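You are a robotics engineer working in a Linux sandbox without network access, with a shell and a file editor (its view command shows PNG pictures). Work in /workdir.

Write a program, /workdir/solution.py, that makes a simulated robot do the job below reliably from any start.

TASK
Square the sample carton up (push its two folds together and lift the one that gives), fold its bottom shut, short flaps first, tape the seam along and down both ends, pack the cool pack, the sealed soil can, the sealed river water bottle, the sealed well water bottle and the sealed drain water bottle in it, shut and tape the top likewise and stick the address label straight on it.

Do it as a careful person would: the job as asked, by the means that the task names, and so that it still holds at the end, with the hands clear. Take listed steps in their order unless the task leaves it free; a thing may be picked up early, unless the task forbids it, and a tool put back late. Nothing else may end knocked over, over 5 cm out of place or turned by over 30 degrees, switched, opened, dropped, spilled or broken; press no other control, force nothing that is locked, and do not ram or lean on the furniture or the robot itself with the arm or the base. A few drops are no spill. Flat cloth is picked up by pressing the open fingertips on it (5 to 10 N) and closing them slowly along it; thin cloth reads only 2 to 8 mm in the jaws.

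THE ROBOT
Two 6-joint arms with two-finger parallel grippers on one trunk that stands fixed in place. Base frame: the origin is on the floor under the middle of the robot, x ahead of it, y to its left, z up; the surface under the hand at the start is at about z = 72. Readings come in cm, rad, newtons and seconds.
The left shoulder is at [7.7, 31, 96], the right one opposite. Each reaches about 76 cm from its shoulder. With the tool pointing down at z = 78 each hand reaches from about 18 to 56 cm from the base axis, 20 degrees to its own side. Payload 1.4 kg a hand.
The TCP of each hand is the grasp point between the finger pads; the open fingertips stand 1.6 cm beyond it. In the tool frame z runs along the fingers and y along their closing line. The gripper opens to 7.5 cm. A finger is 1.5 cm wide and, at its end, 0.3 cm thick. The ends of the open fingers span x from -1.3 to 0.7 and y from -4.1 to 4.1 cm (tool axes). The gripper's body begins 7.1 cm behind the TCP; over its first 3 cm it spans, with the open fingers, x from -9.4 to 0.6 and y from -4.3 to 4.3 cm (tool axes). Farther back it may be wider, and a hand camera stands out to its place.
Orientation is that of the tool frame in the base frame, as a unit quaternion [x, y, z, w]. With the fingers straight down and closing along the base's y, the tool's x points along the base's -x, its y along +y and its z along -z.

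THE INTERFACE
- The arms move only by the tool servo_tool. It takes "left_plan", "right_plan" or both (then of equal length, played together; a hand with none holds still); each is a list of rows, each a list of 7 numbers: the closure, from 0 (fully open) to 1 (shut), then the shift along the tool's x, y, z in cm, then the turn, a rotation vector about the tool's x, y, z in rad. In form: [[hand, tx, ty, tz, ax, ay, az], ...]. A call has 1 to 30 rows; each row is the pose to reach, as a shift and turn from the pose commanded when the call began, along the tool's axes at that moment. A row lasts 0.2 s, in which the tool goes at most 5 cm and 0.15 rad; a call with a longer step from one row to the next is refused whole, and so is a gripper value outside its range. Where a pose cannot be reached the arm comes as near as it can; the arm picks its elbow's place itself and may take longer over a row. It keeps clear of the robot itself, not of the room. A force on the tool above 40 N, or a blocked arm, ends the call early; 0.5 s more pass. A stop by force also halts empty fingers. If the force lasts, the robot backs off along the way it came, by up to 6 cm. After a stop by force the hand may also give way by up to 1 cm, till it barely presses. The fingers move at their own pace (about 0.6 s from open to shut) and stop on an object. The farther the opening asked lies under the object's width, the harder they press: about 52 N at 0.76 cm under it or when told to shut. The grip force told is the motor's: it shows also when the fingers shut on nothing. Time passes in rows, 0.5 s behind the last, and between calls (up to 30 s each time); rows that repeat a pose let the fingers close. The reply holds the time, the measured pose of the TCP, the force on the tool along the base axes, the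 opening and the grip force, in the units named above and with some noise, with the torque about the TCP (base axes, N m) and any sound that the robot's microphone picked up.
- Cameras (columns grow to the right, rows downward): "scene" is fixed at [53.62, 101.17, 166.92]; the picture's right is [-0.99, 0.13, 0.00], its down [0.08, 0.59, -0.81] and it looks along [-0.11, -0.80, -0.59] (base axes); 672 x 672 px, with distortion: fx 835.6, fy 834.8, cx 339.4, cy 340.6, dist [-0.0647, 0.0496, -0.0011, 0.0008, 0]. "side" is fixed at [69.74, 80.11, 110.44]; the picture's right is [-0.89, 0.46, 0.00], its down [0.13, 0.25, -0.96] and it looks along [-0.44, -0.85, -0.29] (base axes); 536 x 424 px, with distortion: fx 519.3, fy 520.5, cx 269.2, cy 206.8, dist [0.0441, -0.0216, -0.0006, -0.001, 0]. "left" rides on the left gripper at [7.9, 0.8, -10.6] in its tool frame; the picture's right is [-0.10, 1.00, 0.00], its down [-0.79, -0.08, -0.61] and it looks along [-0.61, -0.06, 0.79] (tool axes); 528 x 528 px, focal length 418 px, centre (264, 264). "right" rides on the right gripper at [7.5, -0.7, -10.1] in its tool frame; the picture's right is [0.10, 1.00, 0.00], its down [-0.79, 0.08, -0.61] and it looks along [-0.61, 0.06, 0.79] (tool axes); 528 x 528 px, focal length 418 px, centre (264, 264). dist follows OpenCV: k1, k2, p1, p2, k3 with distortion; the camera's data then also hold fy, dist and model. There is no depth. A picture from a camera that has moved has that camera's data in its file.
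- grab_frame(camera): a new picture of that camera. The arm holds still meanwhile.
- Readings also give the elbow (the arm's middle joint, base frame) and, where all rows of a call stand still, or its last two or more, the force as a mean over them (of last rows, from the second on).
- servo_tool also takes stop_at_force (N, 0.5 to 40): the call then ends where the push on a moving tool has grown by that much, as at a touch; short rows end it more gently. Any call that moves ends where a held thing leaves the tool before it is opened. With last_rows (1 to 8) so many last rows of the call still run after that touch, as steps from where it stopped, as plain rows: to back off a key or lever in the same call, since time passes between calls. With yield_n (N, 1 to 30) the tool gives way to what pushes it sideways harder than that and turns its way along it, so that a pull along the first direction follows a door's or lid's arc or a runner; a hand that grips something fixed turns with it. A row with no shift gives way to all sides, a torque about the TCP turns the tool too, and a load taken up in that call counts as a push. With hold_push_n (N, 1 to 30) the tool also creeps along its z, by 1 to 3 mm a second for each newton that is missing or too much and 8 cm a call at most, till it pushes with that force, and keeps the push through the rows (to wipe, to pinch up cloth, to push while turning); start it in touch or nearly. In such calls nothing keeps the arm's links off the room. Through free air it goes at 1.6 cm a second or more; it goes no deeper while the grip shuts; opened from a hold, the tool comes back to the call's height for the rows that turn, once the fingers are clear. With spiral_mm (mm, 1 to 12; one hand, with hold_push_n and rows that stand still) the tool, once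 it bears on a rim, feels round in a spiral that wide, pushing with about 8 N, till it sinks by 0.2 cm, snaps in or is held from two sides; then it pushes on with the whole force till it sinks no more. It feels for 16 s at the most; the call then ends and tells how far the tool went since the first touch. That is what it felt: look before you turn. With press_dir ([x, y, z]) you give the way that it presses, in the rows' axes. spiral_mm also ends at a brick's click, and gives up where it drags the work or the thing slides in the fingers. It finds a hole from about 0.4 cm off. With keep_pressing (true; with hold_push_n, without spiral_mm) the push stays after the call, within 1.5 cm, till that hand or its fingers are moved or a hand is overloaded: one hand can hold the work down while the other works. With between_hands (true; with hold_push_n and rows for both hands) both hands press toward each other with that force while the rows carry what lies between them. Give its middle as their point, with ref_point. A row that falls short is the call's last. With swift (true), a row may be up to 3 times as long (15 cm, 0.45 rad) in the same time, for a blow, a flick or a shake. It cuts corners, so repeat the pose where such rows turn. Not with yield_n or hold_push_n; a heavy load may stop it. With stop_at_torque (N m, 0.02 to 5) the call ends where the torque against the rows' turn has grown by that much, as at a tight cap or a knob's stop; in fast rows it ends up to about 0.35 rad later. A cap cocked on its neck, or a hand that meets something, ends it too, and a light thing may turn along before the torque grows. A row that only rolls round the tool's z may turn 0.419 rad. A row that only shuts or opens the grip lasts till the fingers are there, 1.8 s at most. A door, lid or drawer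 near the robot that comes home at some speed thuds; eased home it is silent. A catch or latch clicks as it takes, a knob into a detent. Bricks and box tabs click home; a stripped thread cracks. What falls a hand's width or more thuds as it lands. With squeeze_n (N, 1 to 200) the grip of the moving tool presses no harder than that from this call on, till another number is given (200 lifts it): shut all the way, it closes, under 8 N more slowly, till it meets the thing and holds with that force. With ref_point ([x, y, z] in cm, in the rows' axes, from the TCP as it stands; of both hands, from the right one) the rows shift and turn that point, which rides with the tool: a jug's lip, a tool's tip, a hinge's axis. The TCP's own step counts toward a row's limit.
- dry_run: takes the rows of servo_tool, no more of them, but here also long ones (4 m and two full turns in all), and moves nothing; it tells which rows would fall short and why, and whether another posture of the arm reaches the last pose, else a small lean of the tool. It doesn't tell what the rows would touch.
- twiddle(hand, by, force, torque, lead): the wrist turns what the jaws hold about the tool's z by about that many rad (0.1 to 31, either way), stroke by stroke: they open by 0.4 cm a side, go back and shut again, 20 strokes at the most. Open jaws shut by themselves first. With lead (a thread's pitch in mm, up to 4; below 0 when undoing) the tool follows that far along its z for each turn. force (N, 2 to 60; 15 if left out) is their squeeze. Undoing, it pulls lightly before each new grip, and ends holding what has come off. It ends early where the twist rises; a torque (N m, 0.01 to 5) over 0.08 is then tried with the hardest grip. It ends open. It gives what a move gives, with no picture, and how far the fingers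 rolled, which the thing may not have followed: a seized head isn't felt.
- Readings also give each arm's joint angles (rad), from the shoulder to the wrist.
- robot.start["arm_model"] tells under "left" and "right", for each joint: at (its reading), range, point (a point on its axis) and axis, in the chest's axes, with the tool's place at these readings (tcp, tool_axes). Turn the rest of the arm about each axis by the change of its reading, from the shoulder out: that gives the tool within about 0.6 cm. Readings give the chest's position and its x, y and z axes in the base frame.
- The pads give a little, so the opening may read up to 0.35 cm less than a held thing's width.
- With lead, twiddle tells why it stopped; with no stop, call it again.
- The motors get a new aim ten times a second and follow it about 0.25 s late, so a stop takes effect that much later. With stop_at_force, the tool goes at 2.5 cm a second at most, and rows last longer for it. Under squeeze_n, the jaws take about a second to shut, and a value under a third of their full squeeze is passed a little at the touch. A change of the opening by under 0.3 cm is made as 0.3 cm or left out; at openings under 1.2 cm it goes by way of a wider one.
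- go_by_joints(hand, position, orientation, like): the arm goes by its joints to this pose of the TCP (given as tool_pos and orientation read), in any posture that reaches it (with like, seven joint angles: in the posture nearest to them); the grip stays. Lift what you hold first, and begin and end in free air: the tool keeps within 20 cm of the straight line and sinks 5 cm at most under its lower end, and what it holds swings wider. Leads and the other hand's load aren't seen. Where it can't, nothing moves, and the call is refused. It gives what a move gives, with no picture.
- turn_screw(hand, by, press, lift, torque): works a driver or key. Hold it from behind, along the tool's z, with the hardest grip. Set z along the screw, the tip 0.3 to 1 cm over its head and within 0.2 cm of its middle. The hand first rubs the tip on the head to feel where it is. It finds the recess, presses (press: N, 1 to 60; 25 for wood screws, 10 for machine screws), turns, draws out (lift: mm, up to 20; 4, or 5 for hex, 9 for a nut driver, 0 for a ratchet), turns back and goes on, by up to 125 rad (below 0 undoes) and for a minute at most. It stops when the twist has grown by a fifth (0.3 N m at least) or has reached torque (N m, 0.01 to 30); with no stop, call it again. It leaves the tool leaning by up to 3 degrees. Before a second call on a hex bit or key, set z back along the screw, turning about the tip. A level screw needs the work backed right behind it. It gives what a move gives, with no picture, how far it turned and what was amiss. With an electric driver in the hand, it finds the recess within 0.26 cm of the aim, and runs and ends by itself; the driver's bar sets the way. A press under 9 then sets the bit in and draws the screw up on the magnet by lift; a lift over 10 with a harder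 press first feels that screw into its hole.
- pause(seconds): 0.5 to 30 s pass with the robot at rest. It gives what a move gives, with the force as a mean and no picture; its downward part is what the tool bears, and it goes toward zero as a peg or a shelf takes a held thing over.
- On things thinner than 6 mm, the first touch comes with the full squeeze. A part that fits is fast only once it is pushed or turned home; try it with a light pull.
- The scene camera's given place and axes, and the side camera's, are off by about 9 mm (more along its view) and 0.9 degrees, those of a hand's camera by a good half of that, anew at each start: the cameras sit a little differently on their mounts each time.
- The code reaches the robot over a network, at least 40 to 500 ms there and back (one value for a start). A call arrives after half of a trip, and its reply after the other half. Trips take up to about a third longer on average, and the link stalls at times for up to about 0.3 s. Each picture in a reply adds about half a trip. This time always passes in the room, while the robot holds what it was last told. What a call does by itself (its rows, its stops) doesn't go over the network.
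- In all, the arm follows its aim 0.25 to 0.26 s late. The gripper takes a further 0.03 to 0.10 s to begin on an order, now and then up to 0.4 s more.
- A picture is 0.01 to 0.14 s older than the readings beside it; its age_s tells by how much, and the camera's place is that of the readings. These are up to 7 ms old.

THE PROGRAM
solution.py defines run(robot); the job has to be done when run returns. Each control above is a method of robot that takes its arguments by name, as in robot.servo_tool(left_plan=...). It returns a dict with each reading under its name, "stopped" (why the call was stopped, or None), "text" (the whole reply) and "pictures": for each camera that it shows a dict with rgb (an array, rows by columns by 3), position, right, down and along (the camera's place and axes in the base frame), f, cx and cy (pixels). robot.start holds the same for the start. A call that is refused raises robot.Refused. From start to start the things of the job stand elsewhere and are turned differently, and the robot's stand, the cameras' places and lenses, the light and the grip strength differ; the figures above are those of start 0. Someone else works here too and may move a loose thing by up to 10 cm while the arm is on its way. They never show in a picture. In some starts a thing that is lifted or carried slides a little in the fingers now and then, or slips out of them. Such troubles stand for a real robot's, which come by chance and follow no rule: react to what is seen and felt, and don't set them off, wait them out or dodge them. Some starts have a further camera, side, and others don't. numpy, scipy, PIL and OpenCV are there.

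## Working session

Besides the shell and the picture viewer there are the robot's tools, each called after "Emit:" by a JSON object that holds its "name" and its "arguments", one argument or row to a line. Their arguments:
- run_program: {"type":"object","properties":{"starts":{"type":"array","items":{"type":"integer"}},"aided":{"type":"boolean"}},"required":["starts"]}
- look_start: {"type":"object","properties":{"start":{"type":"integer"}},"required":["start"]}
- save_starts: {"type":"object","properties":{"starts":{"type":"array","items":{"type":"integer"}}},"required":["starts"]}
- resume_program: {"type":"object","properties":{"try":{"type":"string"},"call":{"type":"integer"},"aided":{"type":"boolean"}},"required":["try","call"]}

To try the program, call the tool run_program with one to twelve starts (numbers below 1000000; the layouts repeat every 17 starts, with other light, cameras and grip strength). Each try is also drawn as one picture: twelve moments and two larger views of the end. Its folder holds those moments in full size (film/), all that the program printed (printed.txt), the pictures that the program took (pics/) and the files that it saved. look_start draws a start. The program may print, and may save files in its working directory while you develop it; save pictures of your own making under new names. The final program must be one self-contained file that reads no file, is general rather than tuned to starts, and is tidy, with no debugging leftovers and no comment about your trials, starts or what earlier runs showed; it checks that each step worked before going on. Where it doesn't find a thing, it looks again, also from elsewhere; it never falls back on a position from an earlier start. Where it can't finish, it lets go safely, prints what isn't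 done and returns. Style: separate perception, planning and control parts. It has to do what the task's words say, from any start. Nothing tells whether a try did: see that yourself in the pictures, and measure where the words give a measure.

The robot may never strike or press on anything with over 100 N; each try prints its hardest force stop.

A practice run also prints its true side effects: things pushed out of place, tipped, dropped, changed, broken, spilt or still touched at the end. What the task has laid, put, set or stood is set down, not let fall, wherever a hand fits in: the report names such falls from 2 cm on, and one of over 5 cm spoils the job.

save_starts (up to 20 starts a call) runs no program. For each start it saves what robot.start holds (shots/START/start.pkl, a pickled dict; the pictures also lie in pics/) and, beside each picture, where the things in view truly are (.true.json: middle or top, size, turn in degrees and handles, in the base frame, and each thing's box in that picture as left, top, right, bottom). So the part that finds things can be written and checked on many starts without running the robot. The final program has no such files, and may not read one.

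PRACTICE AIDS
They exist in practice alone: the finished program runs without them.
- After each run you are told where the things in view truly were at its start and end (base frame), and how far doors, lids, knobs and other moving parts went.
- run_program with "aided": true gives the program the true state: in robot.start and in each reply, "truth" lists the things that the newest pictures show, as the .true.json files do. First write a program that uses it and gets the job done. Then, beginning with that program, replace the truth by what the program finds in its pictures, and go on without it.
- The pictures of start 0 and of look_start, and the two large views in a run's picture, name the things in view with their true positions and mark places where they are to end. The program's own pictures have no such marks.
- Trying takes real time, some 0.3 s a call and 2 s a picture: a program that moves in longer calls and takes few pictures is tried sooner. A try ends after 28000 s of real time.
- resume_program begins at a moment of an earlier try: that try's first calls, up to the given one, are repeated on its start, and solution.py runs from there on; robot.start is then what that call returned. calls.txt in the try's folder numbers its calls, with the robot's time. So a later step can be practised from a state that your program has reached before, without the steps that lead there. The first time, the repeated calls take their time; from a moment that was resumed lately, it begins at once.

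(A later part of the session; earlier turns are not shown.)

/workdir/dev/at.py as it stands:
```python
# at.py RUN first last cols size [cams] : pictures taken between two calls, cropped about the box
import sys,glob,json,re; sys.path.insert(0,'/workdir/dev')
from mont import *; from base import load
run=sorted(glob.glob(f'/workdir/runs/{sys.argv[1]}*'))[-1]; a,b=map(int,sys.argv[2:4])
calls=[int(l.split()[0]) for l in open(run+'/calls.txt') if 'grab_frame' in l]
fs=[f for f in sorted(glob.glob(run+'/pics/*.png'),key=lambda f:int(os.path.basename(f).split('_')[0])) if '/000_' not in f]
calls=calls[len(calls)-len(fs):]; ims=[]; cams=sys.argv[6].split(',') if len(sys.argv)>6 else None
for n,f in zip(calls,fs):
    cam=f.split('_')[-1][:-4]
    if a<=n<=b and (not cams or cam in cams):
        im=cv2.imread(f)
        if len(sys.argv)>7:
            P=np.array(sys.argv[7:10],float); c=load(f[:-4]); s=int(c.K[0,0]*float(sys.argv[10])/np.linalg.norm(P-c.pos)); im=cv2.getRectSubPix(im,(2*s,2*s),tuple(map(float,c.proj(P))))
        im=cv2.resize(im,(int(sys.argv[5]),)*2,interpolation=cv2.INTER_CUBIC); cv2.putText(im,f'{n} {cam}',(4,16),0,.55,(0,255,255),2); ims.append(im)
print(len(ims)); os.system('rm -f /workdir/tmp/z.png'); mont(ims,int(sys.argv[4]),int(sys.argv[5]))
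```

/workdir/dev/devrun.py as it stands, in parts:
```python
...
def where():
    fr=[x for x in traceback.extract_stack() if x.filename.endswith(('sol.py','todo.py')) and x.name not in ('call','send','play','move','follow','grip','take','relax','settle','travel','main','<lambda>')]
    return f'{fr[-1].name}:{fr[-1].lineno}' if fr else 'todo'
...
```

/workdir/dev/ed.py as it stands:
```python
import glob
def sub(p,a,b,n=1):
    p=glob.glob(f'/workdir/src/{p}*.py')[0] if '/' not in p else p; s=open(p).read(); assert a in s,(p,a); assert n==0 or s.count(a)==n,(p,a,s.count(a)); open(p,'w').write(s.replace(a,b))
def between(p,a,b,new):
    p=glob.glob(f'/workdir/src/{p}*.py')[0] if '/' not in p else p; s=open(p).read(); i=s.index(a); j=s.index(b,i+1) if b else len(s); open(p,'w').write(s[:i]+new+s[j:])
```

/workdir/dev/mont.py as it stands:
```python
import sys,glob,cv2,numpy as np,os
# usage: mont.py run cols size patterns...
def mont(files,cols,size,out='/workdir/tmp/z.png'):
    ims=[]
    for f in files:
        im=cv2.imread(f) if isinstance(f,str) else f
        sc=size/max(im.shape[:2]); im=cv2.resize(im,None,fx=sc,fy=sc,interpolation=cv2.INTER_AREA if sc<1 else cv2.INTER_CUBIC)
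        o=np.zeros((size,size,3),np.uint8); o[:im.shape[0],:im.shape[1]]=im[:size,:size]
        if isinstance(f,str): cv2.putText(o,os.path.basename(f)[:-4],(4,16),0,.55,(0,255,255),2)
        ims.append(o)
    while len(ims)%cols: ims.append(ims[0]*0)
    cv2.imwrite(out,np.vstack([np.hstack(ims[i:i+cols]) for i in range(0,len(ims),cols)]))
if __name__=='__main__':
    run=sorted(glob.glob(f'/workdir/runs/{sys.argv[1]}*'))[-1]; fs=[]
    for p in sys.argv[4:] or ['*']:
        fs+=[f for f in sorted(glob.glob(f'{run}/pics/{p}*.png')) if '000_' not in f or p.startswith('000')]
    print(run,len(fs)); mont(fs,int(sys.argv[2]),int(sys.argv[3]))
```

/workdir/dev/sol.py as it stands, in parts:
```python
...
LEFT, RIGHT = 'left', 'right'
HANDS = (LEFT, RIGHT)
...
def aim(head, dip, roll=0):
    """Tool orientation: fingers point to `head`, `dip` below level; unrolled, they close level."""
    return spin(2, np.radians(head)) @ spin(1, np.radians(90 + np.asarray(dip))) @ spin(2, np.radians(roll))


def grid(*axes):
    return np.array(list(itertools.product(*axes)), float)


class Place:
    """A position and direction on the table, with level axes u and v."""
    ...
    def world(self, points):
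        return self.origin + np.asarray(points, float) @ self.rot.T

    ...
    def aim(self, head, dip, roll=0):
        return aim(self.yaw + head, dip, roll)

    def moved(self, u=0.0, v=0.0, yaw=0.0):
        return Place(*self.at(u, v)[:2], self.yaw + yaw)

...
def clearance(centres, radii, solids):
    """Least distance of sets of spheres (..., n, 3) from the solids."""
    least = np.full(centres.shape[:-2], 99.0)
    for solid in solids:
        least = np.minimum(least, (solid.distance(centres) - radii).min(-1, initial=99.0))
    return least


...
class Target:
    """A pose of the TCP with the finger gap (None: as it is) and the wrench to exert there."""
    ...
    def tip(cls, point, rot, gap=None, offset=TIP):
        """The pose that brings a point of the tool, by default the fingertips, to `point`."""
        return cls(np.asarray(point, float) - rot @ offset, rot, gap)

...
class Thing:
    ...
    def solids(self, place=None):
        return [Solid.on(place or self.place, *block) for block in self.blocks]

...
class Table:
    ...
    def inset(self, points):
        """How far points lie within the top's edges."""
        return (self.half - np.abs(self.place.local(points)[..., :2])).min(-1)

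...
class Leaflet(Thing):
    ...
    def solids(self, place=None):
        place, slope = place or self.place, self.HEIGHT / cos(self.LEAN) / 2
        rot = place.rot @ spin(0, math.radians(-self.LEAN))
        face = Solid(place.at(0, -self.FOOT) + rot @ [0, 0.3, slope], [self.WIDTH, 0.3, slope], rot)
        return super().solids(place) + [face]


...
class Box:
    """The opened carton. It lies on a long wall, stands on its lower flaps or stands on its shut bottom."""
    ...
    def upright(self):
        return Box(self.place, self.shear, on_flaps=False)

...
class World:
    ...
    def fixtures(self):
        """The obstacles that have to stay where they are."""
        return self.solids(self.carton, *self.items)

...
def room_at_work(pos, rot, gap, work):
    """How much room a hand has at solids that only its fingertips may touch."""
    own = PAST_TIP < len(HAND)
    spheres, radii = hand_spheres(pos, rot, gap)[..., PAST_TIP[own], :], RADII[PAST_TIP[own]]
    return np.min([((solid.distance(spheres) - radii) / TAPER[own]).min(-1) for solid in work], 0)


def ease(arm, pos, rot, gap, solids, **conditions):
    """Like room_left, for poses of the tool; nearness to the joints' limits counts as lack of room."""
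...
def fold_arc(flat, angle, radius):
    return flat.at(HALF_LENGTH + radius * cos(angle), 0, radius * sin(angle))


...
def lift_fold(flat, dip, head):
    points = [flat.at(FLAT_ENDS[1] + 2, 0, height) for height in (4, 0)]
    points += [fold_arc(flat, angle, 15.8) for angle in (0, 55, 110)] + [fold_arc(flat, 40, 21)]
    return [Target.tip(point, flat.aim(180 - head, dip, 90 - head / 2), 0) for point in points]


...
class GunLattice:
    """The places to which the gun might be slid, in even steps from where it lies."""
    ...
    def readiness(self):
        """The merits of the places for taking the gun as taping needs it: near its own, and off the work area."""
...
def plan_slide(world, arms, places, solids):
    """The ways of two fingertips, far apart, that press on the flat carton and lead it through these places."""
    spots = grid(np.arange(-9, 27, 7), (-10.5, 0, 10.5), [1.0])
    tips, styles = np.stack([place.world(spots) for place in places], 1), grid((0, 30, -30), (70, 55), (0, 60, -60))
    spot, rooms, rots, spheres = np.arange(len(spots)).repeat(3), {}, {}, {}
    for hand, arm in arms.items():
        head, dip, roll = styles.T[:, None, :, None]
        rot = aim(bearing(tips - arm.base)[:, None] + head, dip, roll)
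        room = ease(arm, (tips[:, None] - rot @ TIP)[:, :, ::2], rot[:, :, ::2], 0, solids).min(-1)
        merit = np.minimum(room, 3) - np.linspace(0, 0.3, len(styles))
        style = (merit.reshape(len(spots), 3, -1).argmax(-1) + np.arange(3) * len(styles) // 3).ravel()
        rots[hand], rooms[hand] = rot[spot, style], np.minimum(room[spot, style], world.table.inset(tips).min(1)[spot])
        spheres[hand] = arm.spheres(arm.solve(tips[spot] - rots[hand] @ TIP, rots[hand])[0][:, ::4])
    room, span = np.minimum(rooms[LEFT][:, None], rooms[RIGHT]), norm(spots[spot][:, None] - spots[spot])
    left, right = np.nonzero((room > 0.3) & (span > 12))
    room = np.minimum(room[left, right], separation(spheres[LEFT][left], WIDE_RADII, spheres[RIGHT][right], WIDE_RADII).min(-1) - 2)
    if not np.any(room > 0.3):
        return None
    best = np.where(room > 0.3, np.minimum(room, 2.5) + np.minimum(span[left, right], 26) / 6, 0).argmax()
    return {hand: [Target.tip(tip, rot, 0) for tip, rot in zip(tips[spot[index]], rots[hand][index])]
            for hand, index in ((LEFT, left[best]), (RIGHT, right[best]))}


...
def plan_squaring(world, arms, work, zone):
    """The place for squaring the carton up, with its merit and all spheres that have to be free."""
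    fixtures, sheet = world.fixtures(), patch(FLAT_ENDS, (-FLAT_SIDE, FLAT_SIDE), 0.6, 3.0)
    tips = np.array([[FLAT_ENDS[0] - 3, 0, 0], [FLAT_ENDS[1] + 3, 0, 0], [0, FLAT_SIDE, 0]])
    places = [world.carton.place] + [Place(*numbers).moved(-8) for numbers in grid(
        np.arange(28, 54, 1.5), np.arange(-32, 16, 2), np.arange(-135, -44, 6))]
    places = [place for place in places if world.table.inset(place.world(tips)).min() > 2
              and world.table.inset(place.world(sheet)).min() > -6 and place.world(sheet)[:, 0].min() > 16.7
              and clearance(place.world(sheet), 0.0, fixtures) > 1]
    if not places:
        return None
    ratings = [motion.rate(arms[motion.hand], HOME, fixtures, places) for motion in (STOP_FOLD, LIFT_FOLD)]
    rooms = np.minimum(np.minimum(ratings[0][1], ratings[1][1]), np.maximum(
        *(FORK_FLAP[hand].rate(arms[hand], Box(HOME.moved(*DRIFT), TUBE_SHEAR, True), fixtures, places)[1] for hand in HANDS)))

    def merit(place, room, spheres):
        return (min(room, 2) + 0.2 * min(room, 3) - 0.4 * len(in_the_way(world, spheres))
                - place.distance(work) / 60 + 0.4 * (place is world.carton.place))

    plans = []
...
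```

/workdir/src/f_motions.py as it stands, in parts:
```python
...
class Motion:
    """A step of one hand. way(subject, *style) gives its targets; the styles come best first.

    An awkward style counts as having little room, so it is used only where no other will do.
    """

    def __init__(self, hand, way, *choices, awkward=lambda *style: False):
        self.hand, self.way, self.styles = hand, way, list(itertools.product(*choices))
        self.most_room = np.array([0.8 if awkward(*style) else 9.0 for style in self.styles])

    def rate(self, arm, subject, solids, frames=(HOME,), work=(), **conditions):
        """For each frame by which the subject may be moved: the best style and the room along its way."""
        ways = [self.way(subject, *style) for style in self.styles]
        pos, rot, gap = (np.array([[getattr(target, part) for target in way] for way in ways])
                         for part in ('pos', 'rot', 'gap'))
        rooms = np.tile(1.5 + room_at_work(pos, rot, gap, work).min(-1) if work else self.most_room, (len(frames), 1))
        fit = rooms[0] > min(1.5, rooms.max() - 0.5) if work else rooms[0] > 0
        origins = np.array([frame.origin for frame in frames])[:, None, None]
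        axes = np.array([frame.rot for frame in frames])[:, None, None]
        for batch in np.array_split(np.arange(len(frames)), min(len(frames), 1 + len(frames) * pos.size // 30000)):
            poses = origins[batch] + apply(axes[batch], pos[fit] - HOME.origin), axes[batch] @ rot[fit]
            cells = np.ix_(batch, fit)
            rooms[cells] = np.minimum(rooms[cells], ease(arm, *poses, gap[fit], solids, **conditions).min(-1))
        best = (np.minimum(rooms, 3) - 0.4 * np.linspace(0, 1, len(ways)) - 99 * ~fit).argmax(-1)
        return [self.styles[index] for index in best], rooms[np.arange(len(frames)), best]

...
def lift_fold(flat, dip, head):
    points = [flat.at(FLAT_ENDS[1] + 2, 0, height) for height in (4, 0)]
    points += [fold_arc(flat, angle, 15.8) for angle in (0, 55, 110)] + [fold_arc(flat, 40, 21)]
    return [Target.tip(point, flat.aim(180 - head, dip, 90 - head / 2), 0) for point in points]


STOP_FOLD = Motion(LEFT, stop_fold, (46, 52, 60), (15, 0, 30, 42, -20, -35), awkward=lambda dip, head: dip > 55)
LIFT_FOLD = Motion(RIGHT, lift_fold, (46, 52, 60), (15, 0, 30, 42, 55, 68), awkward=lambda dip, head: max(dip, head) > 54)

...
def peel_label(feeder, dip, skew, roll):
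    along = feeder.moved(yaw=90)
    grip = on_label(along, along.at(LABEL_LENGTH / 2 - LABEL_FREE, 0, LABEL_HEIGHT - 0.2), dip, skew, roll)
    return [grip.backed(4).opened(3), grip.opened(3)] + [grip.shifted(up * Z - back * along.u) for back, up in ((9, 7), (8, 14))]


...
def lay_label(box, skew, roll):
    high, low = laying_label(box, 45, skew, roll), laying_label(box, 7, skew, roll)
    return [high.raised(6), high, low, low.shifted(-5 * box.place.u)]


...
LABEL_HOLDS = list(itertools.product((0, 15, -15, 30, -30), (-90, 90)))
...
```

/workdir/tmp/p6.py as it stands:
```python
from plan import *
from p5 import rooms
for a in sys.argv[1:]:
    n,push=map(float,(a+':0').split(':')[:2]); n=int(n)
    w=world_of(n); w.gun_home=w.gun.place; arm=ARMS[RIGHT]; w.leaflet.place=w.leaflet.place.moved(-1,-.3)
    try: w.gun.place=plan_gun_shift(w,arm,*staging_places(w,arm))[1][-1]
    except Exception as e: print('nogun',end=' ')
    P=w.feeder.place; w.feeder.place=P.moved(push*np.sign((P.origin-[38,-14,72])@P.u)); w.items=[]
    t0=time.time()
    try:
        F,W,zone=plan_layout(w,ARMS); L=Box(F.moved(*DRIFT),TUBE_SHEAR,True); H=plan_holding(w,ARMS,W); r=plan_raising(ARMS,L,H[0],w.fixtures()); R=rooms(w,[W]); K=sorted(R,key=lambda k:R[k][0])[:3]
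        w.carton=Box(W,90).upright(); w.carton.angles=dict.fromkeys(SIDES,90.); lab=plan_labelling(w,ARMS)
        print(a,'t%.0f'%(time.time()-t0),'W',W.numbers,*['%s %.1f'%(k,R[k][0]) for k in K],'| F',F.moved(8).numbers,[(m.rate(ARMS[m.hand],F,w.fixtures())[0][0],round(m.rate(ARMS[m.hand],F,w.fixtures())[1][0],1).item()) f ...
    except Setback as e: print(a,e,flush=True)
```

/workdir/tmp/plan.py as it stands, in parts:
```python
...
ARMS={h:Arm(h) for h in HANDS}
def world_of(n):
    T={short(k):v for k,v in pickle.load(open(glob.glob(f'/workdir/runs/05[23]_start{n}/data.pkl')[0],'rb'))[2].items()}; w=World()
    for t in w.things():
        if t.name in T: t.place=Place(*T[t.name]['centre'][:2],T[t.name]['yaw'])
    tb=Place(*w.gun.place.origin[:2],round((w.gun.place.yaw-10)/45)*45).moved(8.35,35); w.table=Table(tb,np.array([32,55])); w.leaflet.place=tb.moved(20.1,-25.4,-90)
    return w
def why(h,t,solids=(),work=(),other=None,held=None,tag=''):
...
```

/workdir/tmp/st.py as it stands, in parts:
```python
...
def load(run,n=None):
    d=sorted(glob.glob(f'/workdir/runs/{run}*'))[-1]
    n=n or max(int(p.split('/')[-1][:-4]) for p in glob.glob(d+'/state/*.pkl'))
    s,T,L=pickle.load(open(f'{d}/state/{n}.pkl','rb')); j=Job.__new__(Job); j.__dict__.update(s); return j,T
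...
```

```bash
cd /workdir/tmp; python3 - <<'EOF'
import re
s=open('p6.py').read()
s=s.replace("try: w.gun.place=plan_gun_shift(w,arm,*staging_places(w,arm))[1][-1]","try: L=GunLattice(w,arm); w.gun.place=L.places[L.readiness().argmax()]")
open('p6.py','w').write(s)
EOF
(python3 p6.py 1 1:3 1:4 11 11:3.5 > a.txt 2>&1 &) ; python3 p6.py 10 12 6 5 > b.txt 2>&1; cat a.txt b.txt; cat ../src/p_label.py | grep -v '^\s*$'; cd ..; python3 dev/at.py 132_start52 0 46 5 400 right 50 4 76 14
```

```text
1 t8 W [ 42. -14. -60.] tp 0.5 bR 1.1 in 1.5 | F [ 38.5 -14.  -57. ] [((46, -35), 0.4), ((60, 68), 0.2)] up 1.7 lab 3.7
1:3 t12 W [ 42. -12. -60.] tp 0.5 in 1.2 pin 1.5 | F [ 40. -10. -57.] [((52, -35), 1.5), ((46, 68), 0.8)] up 1.2 lab 3.7
1:4 t13 W [ 42. -12. -60.] tp 0.5 in 1.2 pin 1.5 | F [ 40. -12. -63.] [((52, -20), 1.8), ((52, 68), 0.8)] up 2.2 lab 3.7
11 t46 W [ 42. -12. -60.] tp 0.5 in 1.2 pin 1.5 | F [  40.  -22. -117.] [((46, 15), -0.5), ((60, 68), 0.3)] up 2.0 lab 3.4
10 t21 W [ 42. -10. -60.] tp 0.5 tR' 0.8 in 0.9 | F [ 41.5   0.  -99. ] [((52, 30), 3.2), ((52, 42), 3.4)] up 2.9 lab 3.8
12 t27 W [ 42. -10. -60.] tp 0.5 tR' 0.8 in 0.9 | F [ 41.5   0.  -99. ] [((52, 30), 3.2), ((52, 42), 3.4)] up 3.0 lab 3.7
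6 t34 W [ 44. -18. -60.] in 0.9 pin 1.4 bR 1.4 | F [ 44.5 -12.  -99. ] [((52, 30), 3.2), ((52, 42), 3.2)] up 3.0 lab -1.0
5 t22 W [ 42. -12. -60.] tp 0.5 in 1.2 pin 1.5 | F [ 40.  -4. -93.] [((52, 30), 3.2), ((52, 42), 3.4)] up 2.9 lab 3.8
class Labeller(Turner):
    """Taking the label off its feeder and sticking it on the box."""
    hold = None                          # how the label lies in the left hand
    def label_on_feeder(self):
        return self.search_near(self.world.feeder, [self.eyes.take(name) for name in ('scene', LEFT)], 3, 8)[1]
    def take_label(self):
        hands, feeder = self.hands, self.world.feeder
        self.find(feeder)
        (dip, self.hold), room = plan_labelling(self.world, self.arms)
        if room < -1.5:
            raise Setback('no room to take the label')
        self.approach(left=peel_label(feeder.place, dip, *self.hold)[0])
        feeder.place = self.confirm(feeder, LEFT)
        hover, grip, *away = peel_label(feeder.place, dip, *self.hold)
        for target in (hover, grip):
            hands.move(0.8, left=target)
            hands.settle(LEFT, within=0.3)
        hands.grip(LEFT, 0)
        hands.move(0.8, left=away)
        self.scores['peeled'] = self.label_on_feeder()
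        if self.scores['peeled'] > 0.6:
            raise Setback('the label is still on its feeder')
        hands.loads[LEFT], self.world.label_waiting = label_load(*self.hold), False
    def dab(self, target, force):
        hands, now = self.hands, self.hands.targets[RIGHT].slack()
        hands.move(1.2, ramp=2, right=[now, now.raised(2.5), target.raised(2.5), target.raised(1.5)])
        hands.move(CREEP, ramp=0.8, right=[target, target.pushing(-force * Z)])
    def lay_label(self):
        """Lay the label down from its far end, pin it and draw the fingers out."""
        hands, hold, box = self.hands, self.hold, self.find_box(1, 1, (RIGHT,))
        above, high, low, out = lay_label(box, *hold)
        there = self.arms[LEFT].spheres(self.arms[LEFT].solve(low.pos, low.rot)[0], 1), WIDE_RADII
        far, middle, _ = self.way(DAB_LABEL, box, other=there)
        self.approach(left=above)
        self.confirm_box(LEFT)
        hands.move(1.0, left=high)
        hands.settle(LEFT, within=0.3)
        hands.loads[LEFT] = Load()
        hands.move(0.5, left=[laying_label(box, angle, *hold) for angle in (38, 30)])
        self.travel(RIGHT, far.raised(6))
        self.dab(far, 8)
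        hands.move(0.5, left=[laying_label(box, angle, *hold).pushing(-2 * box.place.u) for angle in (22, 14, 7)])
        self.dab(middle, 13)
        hands.relax(LEFT)
        hands.grip(LEFT, 0.9)
        hands.move(0.5, left=out.opened(0.9))
        hands.move(1.2, ramp=2, left=out.opened(0.9).raised(8), right=[middle, middle.raised(4)])
    def stick_label(self):
        """Lay the label on the box and dab it down along its length."""
        if self.hands.loads[LEFT].weight:
            self.lay_label()
        self.park(LEFT)
        spots = self.way(DAB_LABEL, self.world.carton)
        self.travel(RIGHT, spots[1].raised(4))
        for spot in spots[::-1]:
            self.dab(spot, 10)
        self.hands.move(1.2, ramp=2, right=[spots[0], spots[0].raised(8)])
10
```

View /workdir/tmp/z.png

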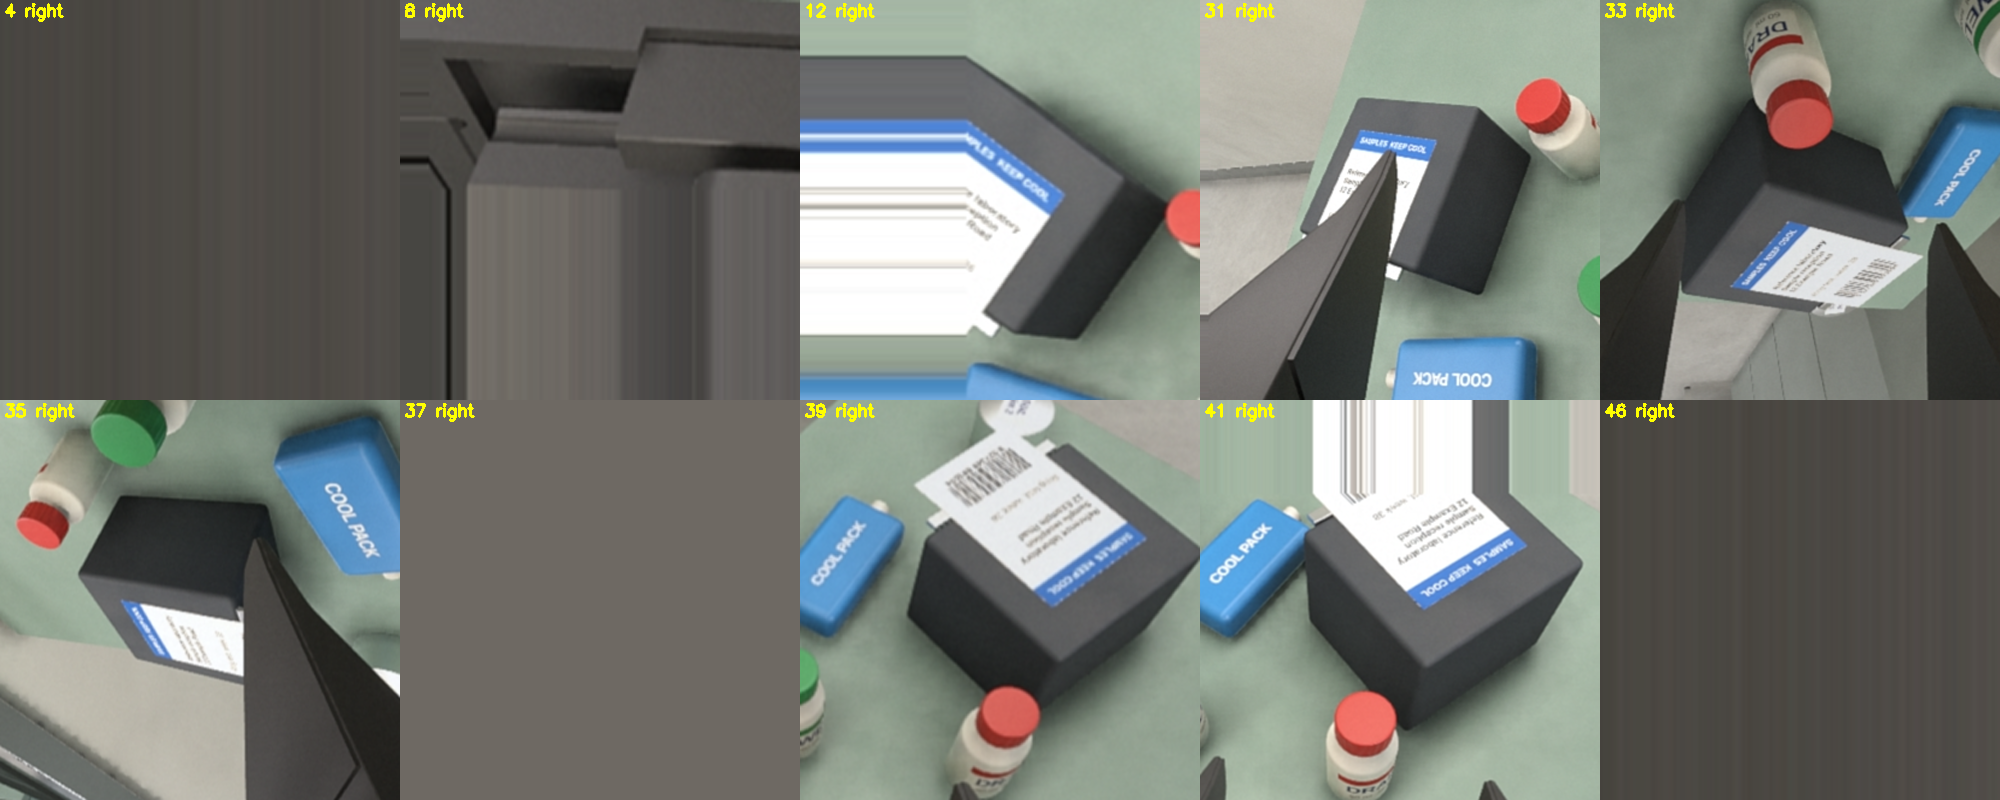

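```bash
cd /workdir; cat tmp/a.txt | tail -1; python3 - <<'EOF'
import json,glob
d=json.load(open(glob.glob('/workdir/shots/1/pics/*scene.true.json')[0]))
for x in (d if isinstance(d,list) else d.get('things',d)):
    if 'label' in x['name'] or 'feed' in x['name'] or 'leaf' in x['name']: print(x)
EOF
```

```text
11:3.5 no room to work in
{'name': 'address label', 'centre': [50.0, 6.5, 79.5], 'size': [7.6, 11.4, 0.0], 'yaw': -146.0, 'tilt': 0, 'foot_top_z': [79.4, 79.6], 'box': [227, 449, 320, 504]}
{'name': 'label feeder', 'centre': [51.5, 4.3, 75.7], 'size': [12.0, 11.8, 7.5], 'yaw': -146.0, 'tilt': 0, 'foot_top_z': [72.0, 79.5], 'box': [204, 437, 301, 545]}
```

```bash
cd /workdir/dev; python3 - <<'EOF'
from ed import *
sub('g_layout',"grid((0, 30, -30), (70, 55), (0, 60, -60))","grid((0, 30, -30), (70, 55, 88, 104), (0, 60, -60))")
EOF
./build; cd ../tmp; (python3 p6.py 11 1 3 16 > a.txt 2>&1 &) ; python3 p6.py 1:7 1:9 0 4 > b.txt 2>&1; sleep 10; cat a.txt b.txt; python3 f9.py 11 | grep -v none
```

```text
11 t19 W [ 42. -12. -60.] tp 0.5 in 1.2 pin 1.5 | F [ 38.5 -10.  -69. ] [((52, -20), 1.8), ((52, 42), 1.2)] up 1.4 lab 3.4
1 t9 W [ 42. -14. -60.] tp 0.5 bR 1.1 in 1.5 | F [ 38.5 -14.  -57. ] [((46, -35), 0.4), ((60, 68), 0.2)] up 1.7 lab 3.7
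3 t5 W [ 38. -16. -60.] tp -0.5 bR 1.0 bR' 1.7 | F [  40.    2. -105.] [((52, 30), 3.1), ((52, 15), 2.8)] up 2.9 lab 3.2
16 t9 W [ 40. -20. -60.] tp -0.1 hold 1.5 fix 1.7 | F [ 38.5 -18.  -99. ] [((52, 30), 3.2), ((52, 42), 3.0)] up 2.5 lab 3.2
1:7 t18 W [ 42. -12. -60.] tp 0.5 in 1.2 pin 1.5 | F [ 40.  -8. -69.] [((52, 0), 2.4), ((52, 42), 1.7)] up 2.1 lab 3.7
1:9 t24 W [ 42. -12. -60.] tp 0.5 in 1.2 pin 1.5 | F [ 41.5  -8.  -75. ] [((52, 30), 3.2), ((52, 42), 2.2)] up 2.6 lab 3.7
0 t20 W [ 44. -16. -60.] in 0.7 pin 1.4 bR 1.7 | F [ 40. -10. -99.] [((52, 30), 3.2), ((52, 42), 3.3)] up 2.9 lab 3.2
4 t35 W [ 44. -16. -60.] in 0.7 bR 0.8 pin 1.4 | F [  43.  -14. -111.] [((52, 30), 3.2), ((52, 42), 3.1)] up 3.0 lab 3.7
[  55.1    6.1 -159. ] [  25.   -63.2 -135. ] [ 28.3 -32.  -45. ]
-147 54 [ 36. -15.] {'tips': 14.5, 'beam': -3.3, 'fix': 0.6, 'stop': -11.0, 'lift': -5.5, 'fork': 4.9} (46, 42) (46, 0)
-141 44 [ 36. -15.] {'tips': 14.1, 'beam': -3.2, 'fix': 0.3, 'stop': -3.5, 'lift': -3.3, 'fork': 4.2} (46, 42) (52, 0)
-135 57 [ 38. -17.] {'tips': 14.0, 'beam': -0.8, 'fix': 0.3, 'stop': -0.7, 'lift': -1.1, 'fork': 4.6} (46, 42) (60, 15)
-129 61 [ 41. -21.] {'tips': 14.8, 'beam': 2.8, 'fix': 1.0, 'stop': -0.9, 'lift': -0.6, 'fork': 5.8} (46, 42) (60, 55)
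-123 75 [ 41. -21.] {'tips': 15.2, 'beam': 3.6, 'fix': 1.4, 'stop': -0.3, 'lift': 0.4, 'fork': 5.3} (46, 30) (60, 68)
-117 88 [ 40. -22.] {'tips': 17.2, 'beam': 3.7, 'fix': 1.5, 'stop': -0.5, 'lift': 0.3, 'fork': 3.6} (46, 15) (60, 68)
-111 99 [ 39. -22.] {'tips': 18.8, 'beam': 4.0, 'fix': 0.8, 'stop': -0.3, 'lift': -0.7, 'fork': 3.5} (46, 0) (46, 68)
-105 113 [32. -5.] {'tips': 3.3, 'beam': -1.4, 'fix': 0.5, 'stop': 3.2, 'lift': -0.6, 'fork': -1.6} (52, 30) (52, 30)
-105 113 [33. -2.] {'tips': 1.9, 'beam': -0.4, 'fix': 0.4, 'stop': 3.2, 'lift': -0.6, 'fork': -0.4} (52, 30) (52, 30)
-99 134 [ 34. -17.] {'tips': 11.2, 'beam': 2.3, 'fix': 0.8, 'stop': 3.4, 'lift': -0.4, 'fork': -0.2} (52, 42) (60, 68)
-99 134 [33. -4.] {'tips': 1.3, 'beam': 1.3, 'fix': 0.7, 'stop': 3.2, 'lift': 1.2, 'fork': -1.4} (52, 30) (52, 0)
-93 158 [ 34. -13.] {'tips': 6.6, 'beam': 4.2, 'fix': 0.6, 'stop': 3.2, 'lift': 0.8, 'fork': -0.3} (52, 30) (60, 68)
-93 158 [33. -7.] {'tips': 1.6, 'beam': 3.2, 'fix': 1.7, 'stop': 3.2, 'lift': 2.1, 'fork': -1.7} (52, 30) (52, 0)
-87 156 [ 35. -13.] {'tips': 5.6, 'beam': 5.2, 'fix': 1.2, 'stop': 2.8, 'lift': 0.8, 'fork': -0.1} (52, 15) (60, 0)
-87 156 [34. -9.] {'tips': 2.1, 'beam': 4.2, 'fix': 2.3, 'stop': 2.8, 'lift': 2.4, 'fork': -1.1} (52, 15) (52, 0)
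-81 138 [ 34. -11.] {'tips': 2.0, 'beam': 2.3, 'fix': 4.0, 'stop': 2.3, 'lift': 2.3, 'fork': -0.5} (52, 0) (52, 0)
-81 138 [ 37. -11.] {'tips': 4.1, 'beam': 5.3, 'fix': 1.1, 'stop': 2.8, 'lift': 1.3, 'fork': 0.8} (52, 15) (52, 15)
-75 129 [38. -9.] {'tips': 2.1, 'beam': 4.6, 'fix': 1.2, 'stop': 2.4, 'lift': 3.4, 'fork': 1.3} (52, 0) (52, 42)
-75 129 [ 37. -11.] {'tips': 2.8, 'beam': 3.6, 'fix': 2.5, 'stop': 2.4, 'lift': 2.2, 'fork': 0.6} (52, 0) (52, 42)
-69 128 [39. -9.] {'tips': 1.8, 'beam': 4.0, 'fix': 1.3, 'stop': 1.8, 'lift': 1.7, 'fork': 2.1} (52, -20) (52, 42)
-69 128 [ 38. -10.] {'tips': 1.8, 'beam': 3.0, 'fix': 2.6, 'stop': 1.8, 'lift': 1.6, 'fork': 1.2} (52, -20) (52, 42)
-63 135 [ 38. -14.] {'tips': 3.7, 'beam': 1.7, 'fix': 4.4, 'stop': 1.5, 'lift': 0.8, 'fork': 1.2} (52, -35) (46, 68)
-63 135 [ 37. -16.] {'tips': 4.5, 'beam': 0.7, 'fix': 2.4, 'stop': 1.5, 'lift': 0.8, 'fork': 0.8} (52, -35) (60, 68)
-57 161 [ 39. -11.] {'tips': 1.7, 'beam': 1.6, 'fix': 2.3, 'stop': 0.8, 'lift': 0.8, 'fork': 2.5} (46, -35) (46, 68)
-51 182 [ 41. -11.] {'tips': 2.8, 'beam': 2.8, 'fix': 0.8, 'stop': 0.3, 'lift': 0.0, 'fork': 4.2} (46, -35) (60, 68)
-45 209 [ 39. -11.] {'tips': 1.2, 'beam': 0.2, 'fix': 1.7, 'stop': -0.4, 'lift': 0.8, 'fork': 3.6} (46, 30) (60, 68)
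-45 209 [ 38. -11.] {'tips': 0.5, 'beam': -0.8, 'fix': 2.1, 'stop': -0.3, 'lift': 0.8, 'fork': 4.3} (60, 30) (60, 68)
-39 212 [ 39. -12.] {'tips': 2.1, 'beam': -0.1, 'fix': 1.6, 'stop': -0.3, 'lift': -0.2, 'fork': 5.1} (60, 15) (60, 68)
-33 217 [ 39. -11.] {'tips': 1.7, 'beam': -0.2, 'fix': 0.8, 'stop': -0.4, 'lift': 0.7, 'fork': 6.6} (52, 0) (60, 68)
```

```bash
cd /workdir/tmp; cat > f10.py <<'EOF'
from top import *
w=world_of(1); w.leaflet.place=w.leaflet.place.moved(-1,-.3); w.gun.place=Place(-4.9,-51.7,-12.5); w.items=[]; fx=w.fixtures()
def lf(flat,dip,head,roll):
    points = [flat.at(FLAT_ENDS[1] + 2, 0, height) for height in (4, 0)]
    points += [fold_arc(flat, angle, 15.8) for angle in (0, 55, 110)] + [fold_arc(flat, 40, 21)]
    return [Target.tip(point, flat.aim(180 - head, dip, roll), 0) for point in points]
for F in ((38.5,-14,-57),(37,-13,-63),(35.5,-12.5,-70)):
    F=Place(*F).moved(-8); print(F.moved(8).numbers)
    for dip in (46,52,60,68):
        row=[]
        for head in (-30,-15,0,15,30,42,55,68,80):
            rolls=np.arange(-180,180,15); r=[]
            for roll in rolls:
                way=lf(F,dip,head,roll); r.append(ease(ARMS[RIGHT],np.array([t.pos for t in way]),np.array([t.rot for t in way]),0,fx).min())
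            row.append(f'{max(r):5.1f}@{rolls[np.argmax(r)]:4d}')
        print(dip,*row)
F=Place(38.5,-14,-57).moved(-8)
for st in ((52,42),(52,68),(60,68)):
  for t in lift_fold(F,*st)[1:2]: why(RIGHT,t,fx,tag=st)
EOF
python3 f10.py
```

```text
[ 38.5 -14.  -57. ]
46 -13.7@ -90 -12.4@-120 -10.3@ -90  -4.4@-135  -1.9@   0   0.2@ -15   0.2@ -30   0.6@   0   0.5@ -30
52 -12.0@-105 -10.8@-135  -6.5@-105  -2.7@   0  -0.6@   0   1.3@ -15   0.7@ -30   0.2@ -45   1.6@  45
60  -9.6@-135  -7.5@  15  -3.5@  15   0.1@  15   1.3@   0   2.2@ -15   1.7@ -30   1.3@ -45   2.3@  45
68  -3.6@  30  -2.3@  30   0.7@  15   2.3@  15   3.0@   0   3.2@ -15   2.8@ -30   2.7@ -45   2.8@ -60
[ 37. -13. -63.]
46 -12.5@-150  -8.4@ -90  -3.7@-120  -1.0@  15  -1.0@  30   0.1@  15  -0.0@ -15  -0.3@  30   1.1@  15
52  -9.6@ -75  -5.5@-105  -2.4@  15  -0.3@  15   0.2@  30  -0.3@  15   0.4@  45   1.1@  30   2.2@  30
60  -4.7@  30  -2.6@  30   1.0@  15   1.1@   0   0.7@ -15   0.3@  60   1.5@  45   2.5@  45   3.9@  30
68  -0.6@  45   1.4@  30   2.9@  15   2.5@   0   1.6@ -15   1.7@  60   2.6@  45   4.1@  45   5.0@  30
[ 35.5 -12.5 -70. ]
46  -6.6@ -90  -3.5@-120  -1.2@  15   0.1@  30  -1.4@   0  -1.5@   0  -0.5@ -45   0.1@   0   1.2@ -15
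52  -4.1@-105  -2.1@-120  -0.4@  45  -0.6@  30  -0.9@  60  -0.8@ -15  -0.1@  15   0.9@   0   1.8@ -15
60  -0.8@  30   0.0@  30  -0.2@  90   0.7@  75   1.3@  60   1.4@  45   1.8@  30   1.8@   0   2.6@ -15
68   1.4@  45   1.6@ 105   1.9@  90   2.6@  75   3.3@  60   3.0@  45   2.9@  30   3.0@  15   3.4@   0
    (52, 42) {'solids': -4.4, 'all': -4.4} [-15.  68.  62.  55.  52. -29.]
    (52, 68) {'solids': -0.3, 'all': -0.3} [-16.  53.  93.  20.  54. -10.]
    (60, 68) {'solids': 0.2, 'all': 0.2} [-13.  53.  89.  26.  62.  -9.]
```

```bash
cd /workdir/dev; python3 - <<'EOF'
from ed import *
sub('f_',"    An awkward style counts as having little room, so it is used only where no other will do.","    An awkward style counts as having less room, so it is used only where no other will do.")
sub('f_',"self.most_room = np.array([0.8 if awkward(*style) else 9.0 for style in self.styles])","self.awkward = np.array([awkward(*style) for style in self.styles])")
sub('f_',"rooms = np.tile(1.5 + room_at_work(pos, rot, gap, work).min(-1) if work else self.most_room, (len(frames), 1))","rooms = np.full((len(frames), len(ways)), 1.5 + room_at_work(pos, rot, gap, work).min(-1) if work else 9.0)")
sub('f_',"        best = (np.minimum(rooms, 3) - 0.4 * np.linspace(0, 1, len(ways))","        rooms = np.where(self.awkward, np.minimum(rooms, np.clip(0.4 * rooms, 0, 1)), rooms)\n        best = (np.minimum(rooms, 3) - 0.3 * np.linspace(0, 1, len(ways))")
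sub('f_',"flat.aim(180 - head, dip, 90 - head / 2), 0) for point in points]","flat.aim(180 - head, dip, 90 - min(head / 2, head - 21) * (head > 54) / 3 - head / 2), 0)\n            for point in points]")
EOF
grep -n "def lift_fold" -A7 ../src/f_motions.py; python3 - <<'EOF'
from ed import *
between('f_',"    return [Target.tip(point, flat.aim(180 - head, dip, 90 - min","STOP_FOLD = ","""    roll = np.interp(head, (0, 42, 68), (90, 69, 45))
    return [Target.tip(point, flat.aim(180 - head, dip, roll), 0) for point in points]


""")
sub('f_',"LIFT_FOLD = Motion(RIGHT, lift_fold, (46, 52, 60),","LIFT_FOLD = Motion(RIGHT, lift_fold, (46, 52, 60, 66),")
between('g_layout',"    places = [world.carton.place] + [Place(*numbers).moved(-8)","    if not places:\n        return None\n    ratings","""    for step in (1, 0.5):                                           # where places are scarce, they are sought closer
        places = [world.carton.place] + [Place(*numbers).moved(-8) for numbers in grid(
            np.arange(28, 54, 1.5 * step), np.arange(-32, 16, 2 * step), np.arange(-135, -44, 6 * step))]
        places = [place for place in places if world.table.inset(place.world(tips)).min() > 2
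                  and world.table.inset(place.world(sheet)).min() > -6 and place.world(sheet)[:, 0].min() > 16.5
                  and clearance(place.world(sheet), 0.0, fixtures) > 0.8]
        if len(places) > 200:
            break
""")
EOF
./build; cd ../tmp; (python3 p6.py 11 1 16 > a.txt 2>&1 &) ; cat > l3.py <<'EOF'
from top import *
w=world_of(6); w.items=[]; w.carton=Box(Place(44,-18,-60),90).upright(); w.carton.angles=dict.fromkeys(SIDES,90.); print(w.feeder.place.numbers)
S=w.solids(w.carton,w.feeder); f=w.feeder
for hand in HANDS:
  for dip in (12,20,28,36):
    row=[]
    for sk,ro in LABEL_HOLDS+[(45,90),(45,-90),(-45,90),(-45,-90)]:
        way=peel_label(f.place,dip,sk,ro); P,R,G=(np.array([getattr(t,k) for t in way]) for k in ('pos','rot','gap'))
        row.append(min(ease(ARMS[hand],P,R,G,S,work=f.solids()).min(),1.5+room_at_work(P,R,G,f.solids()).min()))
    print(hand,dip,np.array(row))
print(LABEL_HOLDS)
for sk,ro in LABEL_HOLDS:
    way=lay_label(w.carton,sk,ro); P,R,G=(np.array([getattr(t,k) for t in way]) for k in ('pos','rot','gap')); print(round(ease(ARMS[LEFT],P,R,G,S).min(),1),end=' ')
EOF
python3 l3.py; sleep 45; cat a.txt; for n in 0 1 2 3 4 5 6 7 8 9 10 11 12 13 14 15 16; do python3 -c "
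from plan import *
print($n,world_of($n).feeder.place.numbers,end='; ')"; done
```

```text
71:def lift_fold(flat, dip, head):
72-    points = [flat.at(FLAT_ENDS[1] + 2, 0, height) for height in (4, 0)]
73-    points += [fold_arc(flat, angle, 15.8) for angle in (0, 55, 110)] + [fold_arc(flat, 40, 21)]
74-    return [Target.tip(point, flat.aim(180 - head, dip, 90 - min(head / 2, head - 21) * (head > 54) / 3 - head / 2), 0)
75-            for point in points]
76-
77-
78-STOP_FOLD = Motion(LEFT, stop_fold, (46, 52, 60), (15, 0, 30, 42, -20, -35), awkward=lambda dip, head: dip > 55)
[  77.9   -6.7 -158. ]
left 12 [-19.5  -5.2 -10.8  -0.7 -30.1 -12.9  -4.2   0.5 -51.  -32.8  -1.7  -0.4 -58.4 -75.6]
left 20 [-20.6  -6.  -11.3  -1.  -32.5 -15.1  -4.3   0.5 -51.9 -33.8  -1.6  -0.3 -56.5 -73.5]
left 28 [-22.8  -8.1 -12.9  -2.4 -35.5 -18.1  -5.5  -0.4 -53.2 -35.5  -2.1  -1.1 -55.9 -72.5]
left 36 [-25.8 -11.2 -15.5  -4.8 -38.6 -21.6  -7.7  -2.2 -55.  -37.7  -3.1  -2.8 -56.3 -72.5]
right 12 [-72.7 -56.1 -56.3 -39.  -82.3 -67.1 -31.5 -13.4 -91.7 -78.1  -2.7 -18.5 -87.9 -98.8]
right 20 [-69.7 -53.2 -53.7 -36.1 -80.2 -65.2 -33.6 -15.3 -89.9 -76.3  -3.  -18.8 -86.6 -97.7]
right 28 [-67.6 -51.1 -52.5 -34.8 -78.6 -63.7 -34.9 -16.7 -88.2 -74.4  -6.8 -19.8 -85.3 -96.6]
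right 36 [-65.9 -49.4 -51.6 -33.8 -77.2 -62.3 -35.5 -17.4 -86.5 -73.  -10.  -20.6 -84.  -95.5]
[(0, -90), (0, 90), (15, -90), (15, 90), (-15, -90), (-15, 90), (30, -90), (30, 90), (-30, -90), (-30, 90)]
10.0 7.3 9.9 8.8 9.6 5.4 8.6 6.8 4.5 2.1 11 t22 W [ 42. -12. -60.] tp 0.5 in 1.2 pin 1.5 | F [ 38.5 -10.  -69. ] [((52, -20), 1.8), ((52, 42), 1.2)] up 1.4 lab 3.4
0 [  61.7   -6.6 -135. ]; 1 [  50.     6.5 -146. ]; 2 [  67.8   -4.5 -141. ]; 3 [  56.8  -11.4 -133. ]; 4 [  69.2   -2.7 -128. ]; 5 [  61.1   -0.7 -171. ]; 6 [  77.9   -6.7 -158. ]; 7 [ 58.8  42.  -82. ]; 8 [  61.7   -6.6 -135. ]; 9 [ 58.7  37.9 -81. ]; 10 [  65.    -4.2 -162. ]; 11 [  55.1    6.1 -159. ]; 12 [  69.5    0.9 -128. ]; 13 [  62.9  -14.1 -115. ]; 14 [  67.    -9.7 -141. ]; 15 [ 58.9  14.7 -91. ]; 16 [  58.2  -15.4 -120. ]; 
```

```bash
cd /workdir/tmp; cat a.txt; cat >> l3.py <<'EOF'
print()
for sk,ro in [(0,-90),(15,90),(22,90),(30,90),(36,90),(42,90)]:
    way=lay_label(w.carton,sk,ro); P,R,G=(np.array([getattr(t,k) for t in way]) for k in ('pos','rot','gap')); print(sk,ro,1.5+room_at_work(P,R,G,w.carton.solids()),end=' ')
    for dip in (12,20):
        way=peel_label(f.place,dip,sk,ro); P,R,G=(np.array([getattr(t,k) for t in way]) for k in ('pos','rot','gap')); print('|',ease(ARMS[LEFT],P,R,G,S,work=f.solids()),(1.5+room_at_work(P,R,G,f.solids())).min().round(1),end=' ')
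    print()
EOF
python3 l3.py | tail -6
```

```text
11 t22 W [ 42. -12. -60.] tp 0.5 in 1.2 pin 1.5 | F [ 38.5 -10.  -69. ] [((52, -20), 1.8), ((52, 42), 1.2)] up 1.4 lab 3.4
1 t26 W [ 42. -14. -60.] tp 0.5 bR 1.1 in 1.5 | F [ 37.8 -14.  -63. ] [((52, -35), 1.5), ((66, 68), 1.0)] up 0.9 lab 3.7
0 -90 [15.2  9.2  3.7  5.2] | [-15.1 -19.5  -9.  -10.1] 7.9 | [-16.5 -20.6 -11.3 -13.2] 7.8 
15 90 [13.9  7.9  2.1  3.1] | [ 4.3 -0.7  5.5  5.6] 6.3 | [ 3.7 -1.   2.9  3. ] 6.2 
22 90 [13.2  7.2  1.4  2. ] | [4.  0.2 6.  6.1] 5.4 | [4.4 0.1 3.7 3.8] 5.3 
30 90 [12.3  6.3  0.6  1.1] | [3.6 0.5 6.4 6.5] 4.3 | [4.6 0.5 4.4 4.4] 4.3 
36 90 [11.6  5.6 -0.1  0.4] | [ 3.3 -0.   6.7  6.7] 3.4 | [4.1 0.  4.7 4.8] 3.7 
42 90 [10.9  4.9 -0.3 -0.3] | [ 3.  -1.   6.8  6.9] 2.6 | [ 3.6 -0.9  4.9  5. ] 3.0 
```

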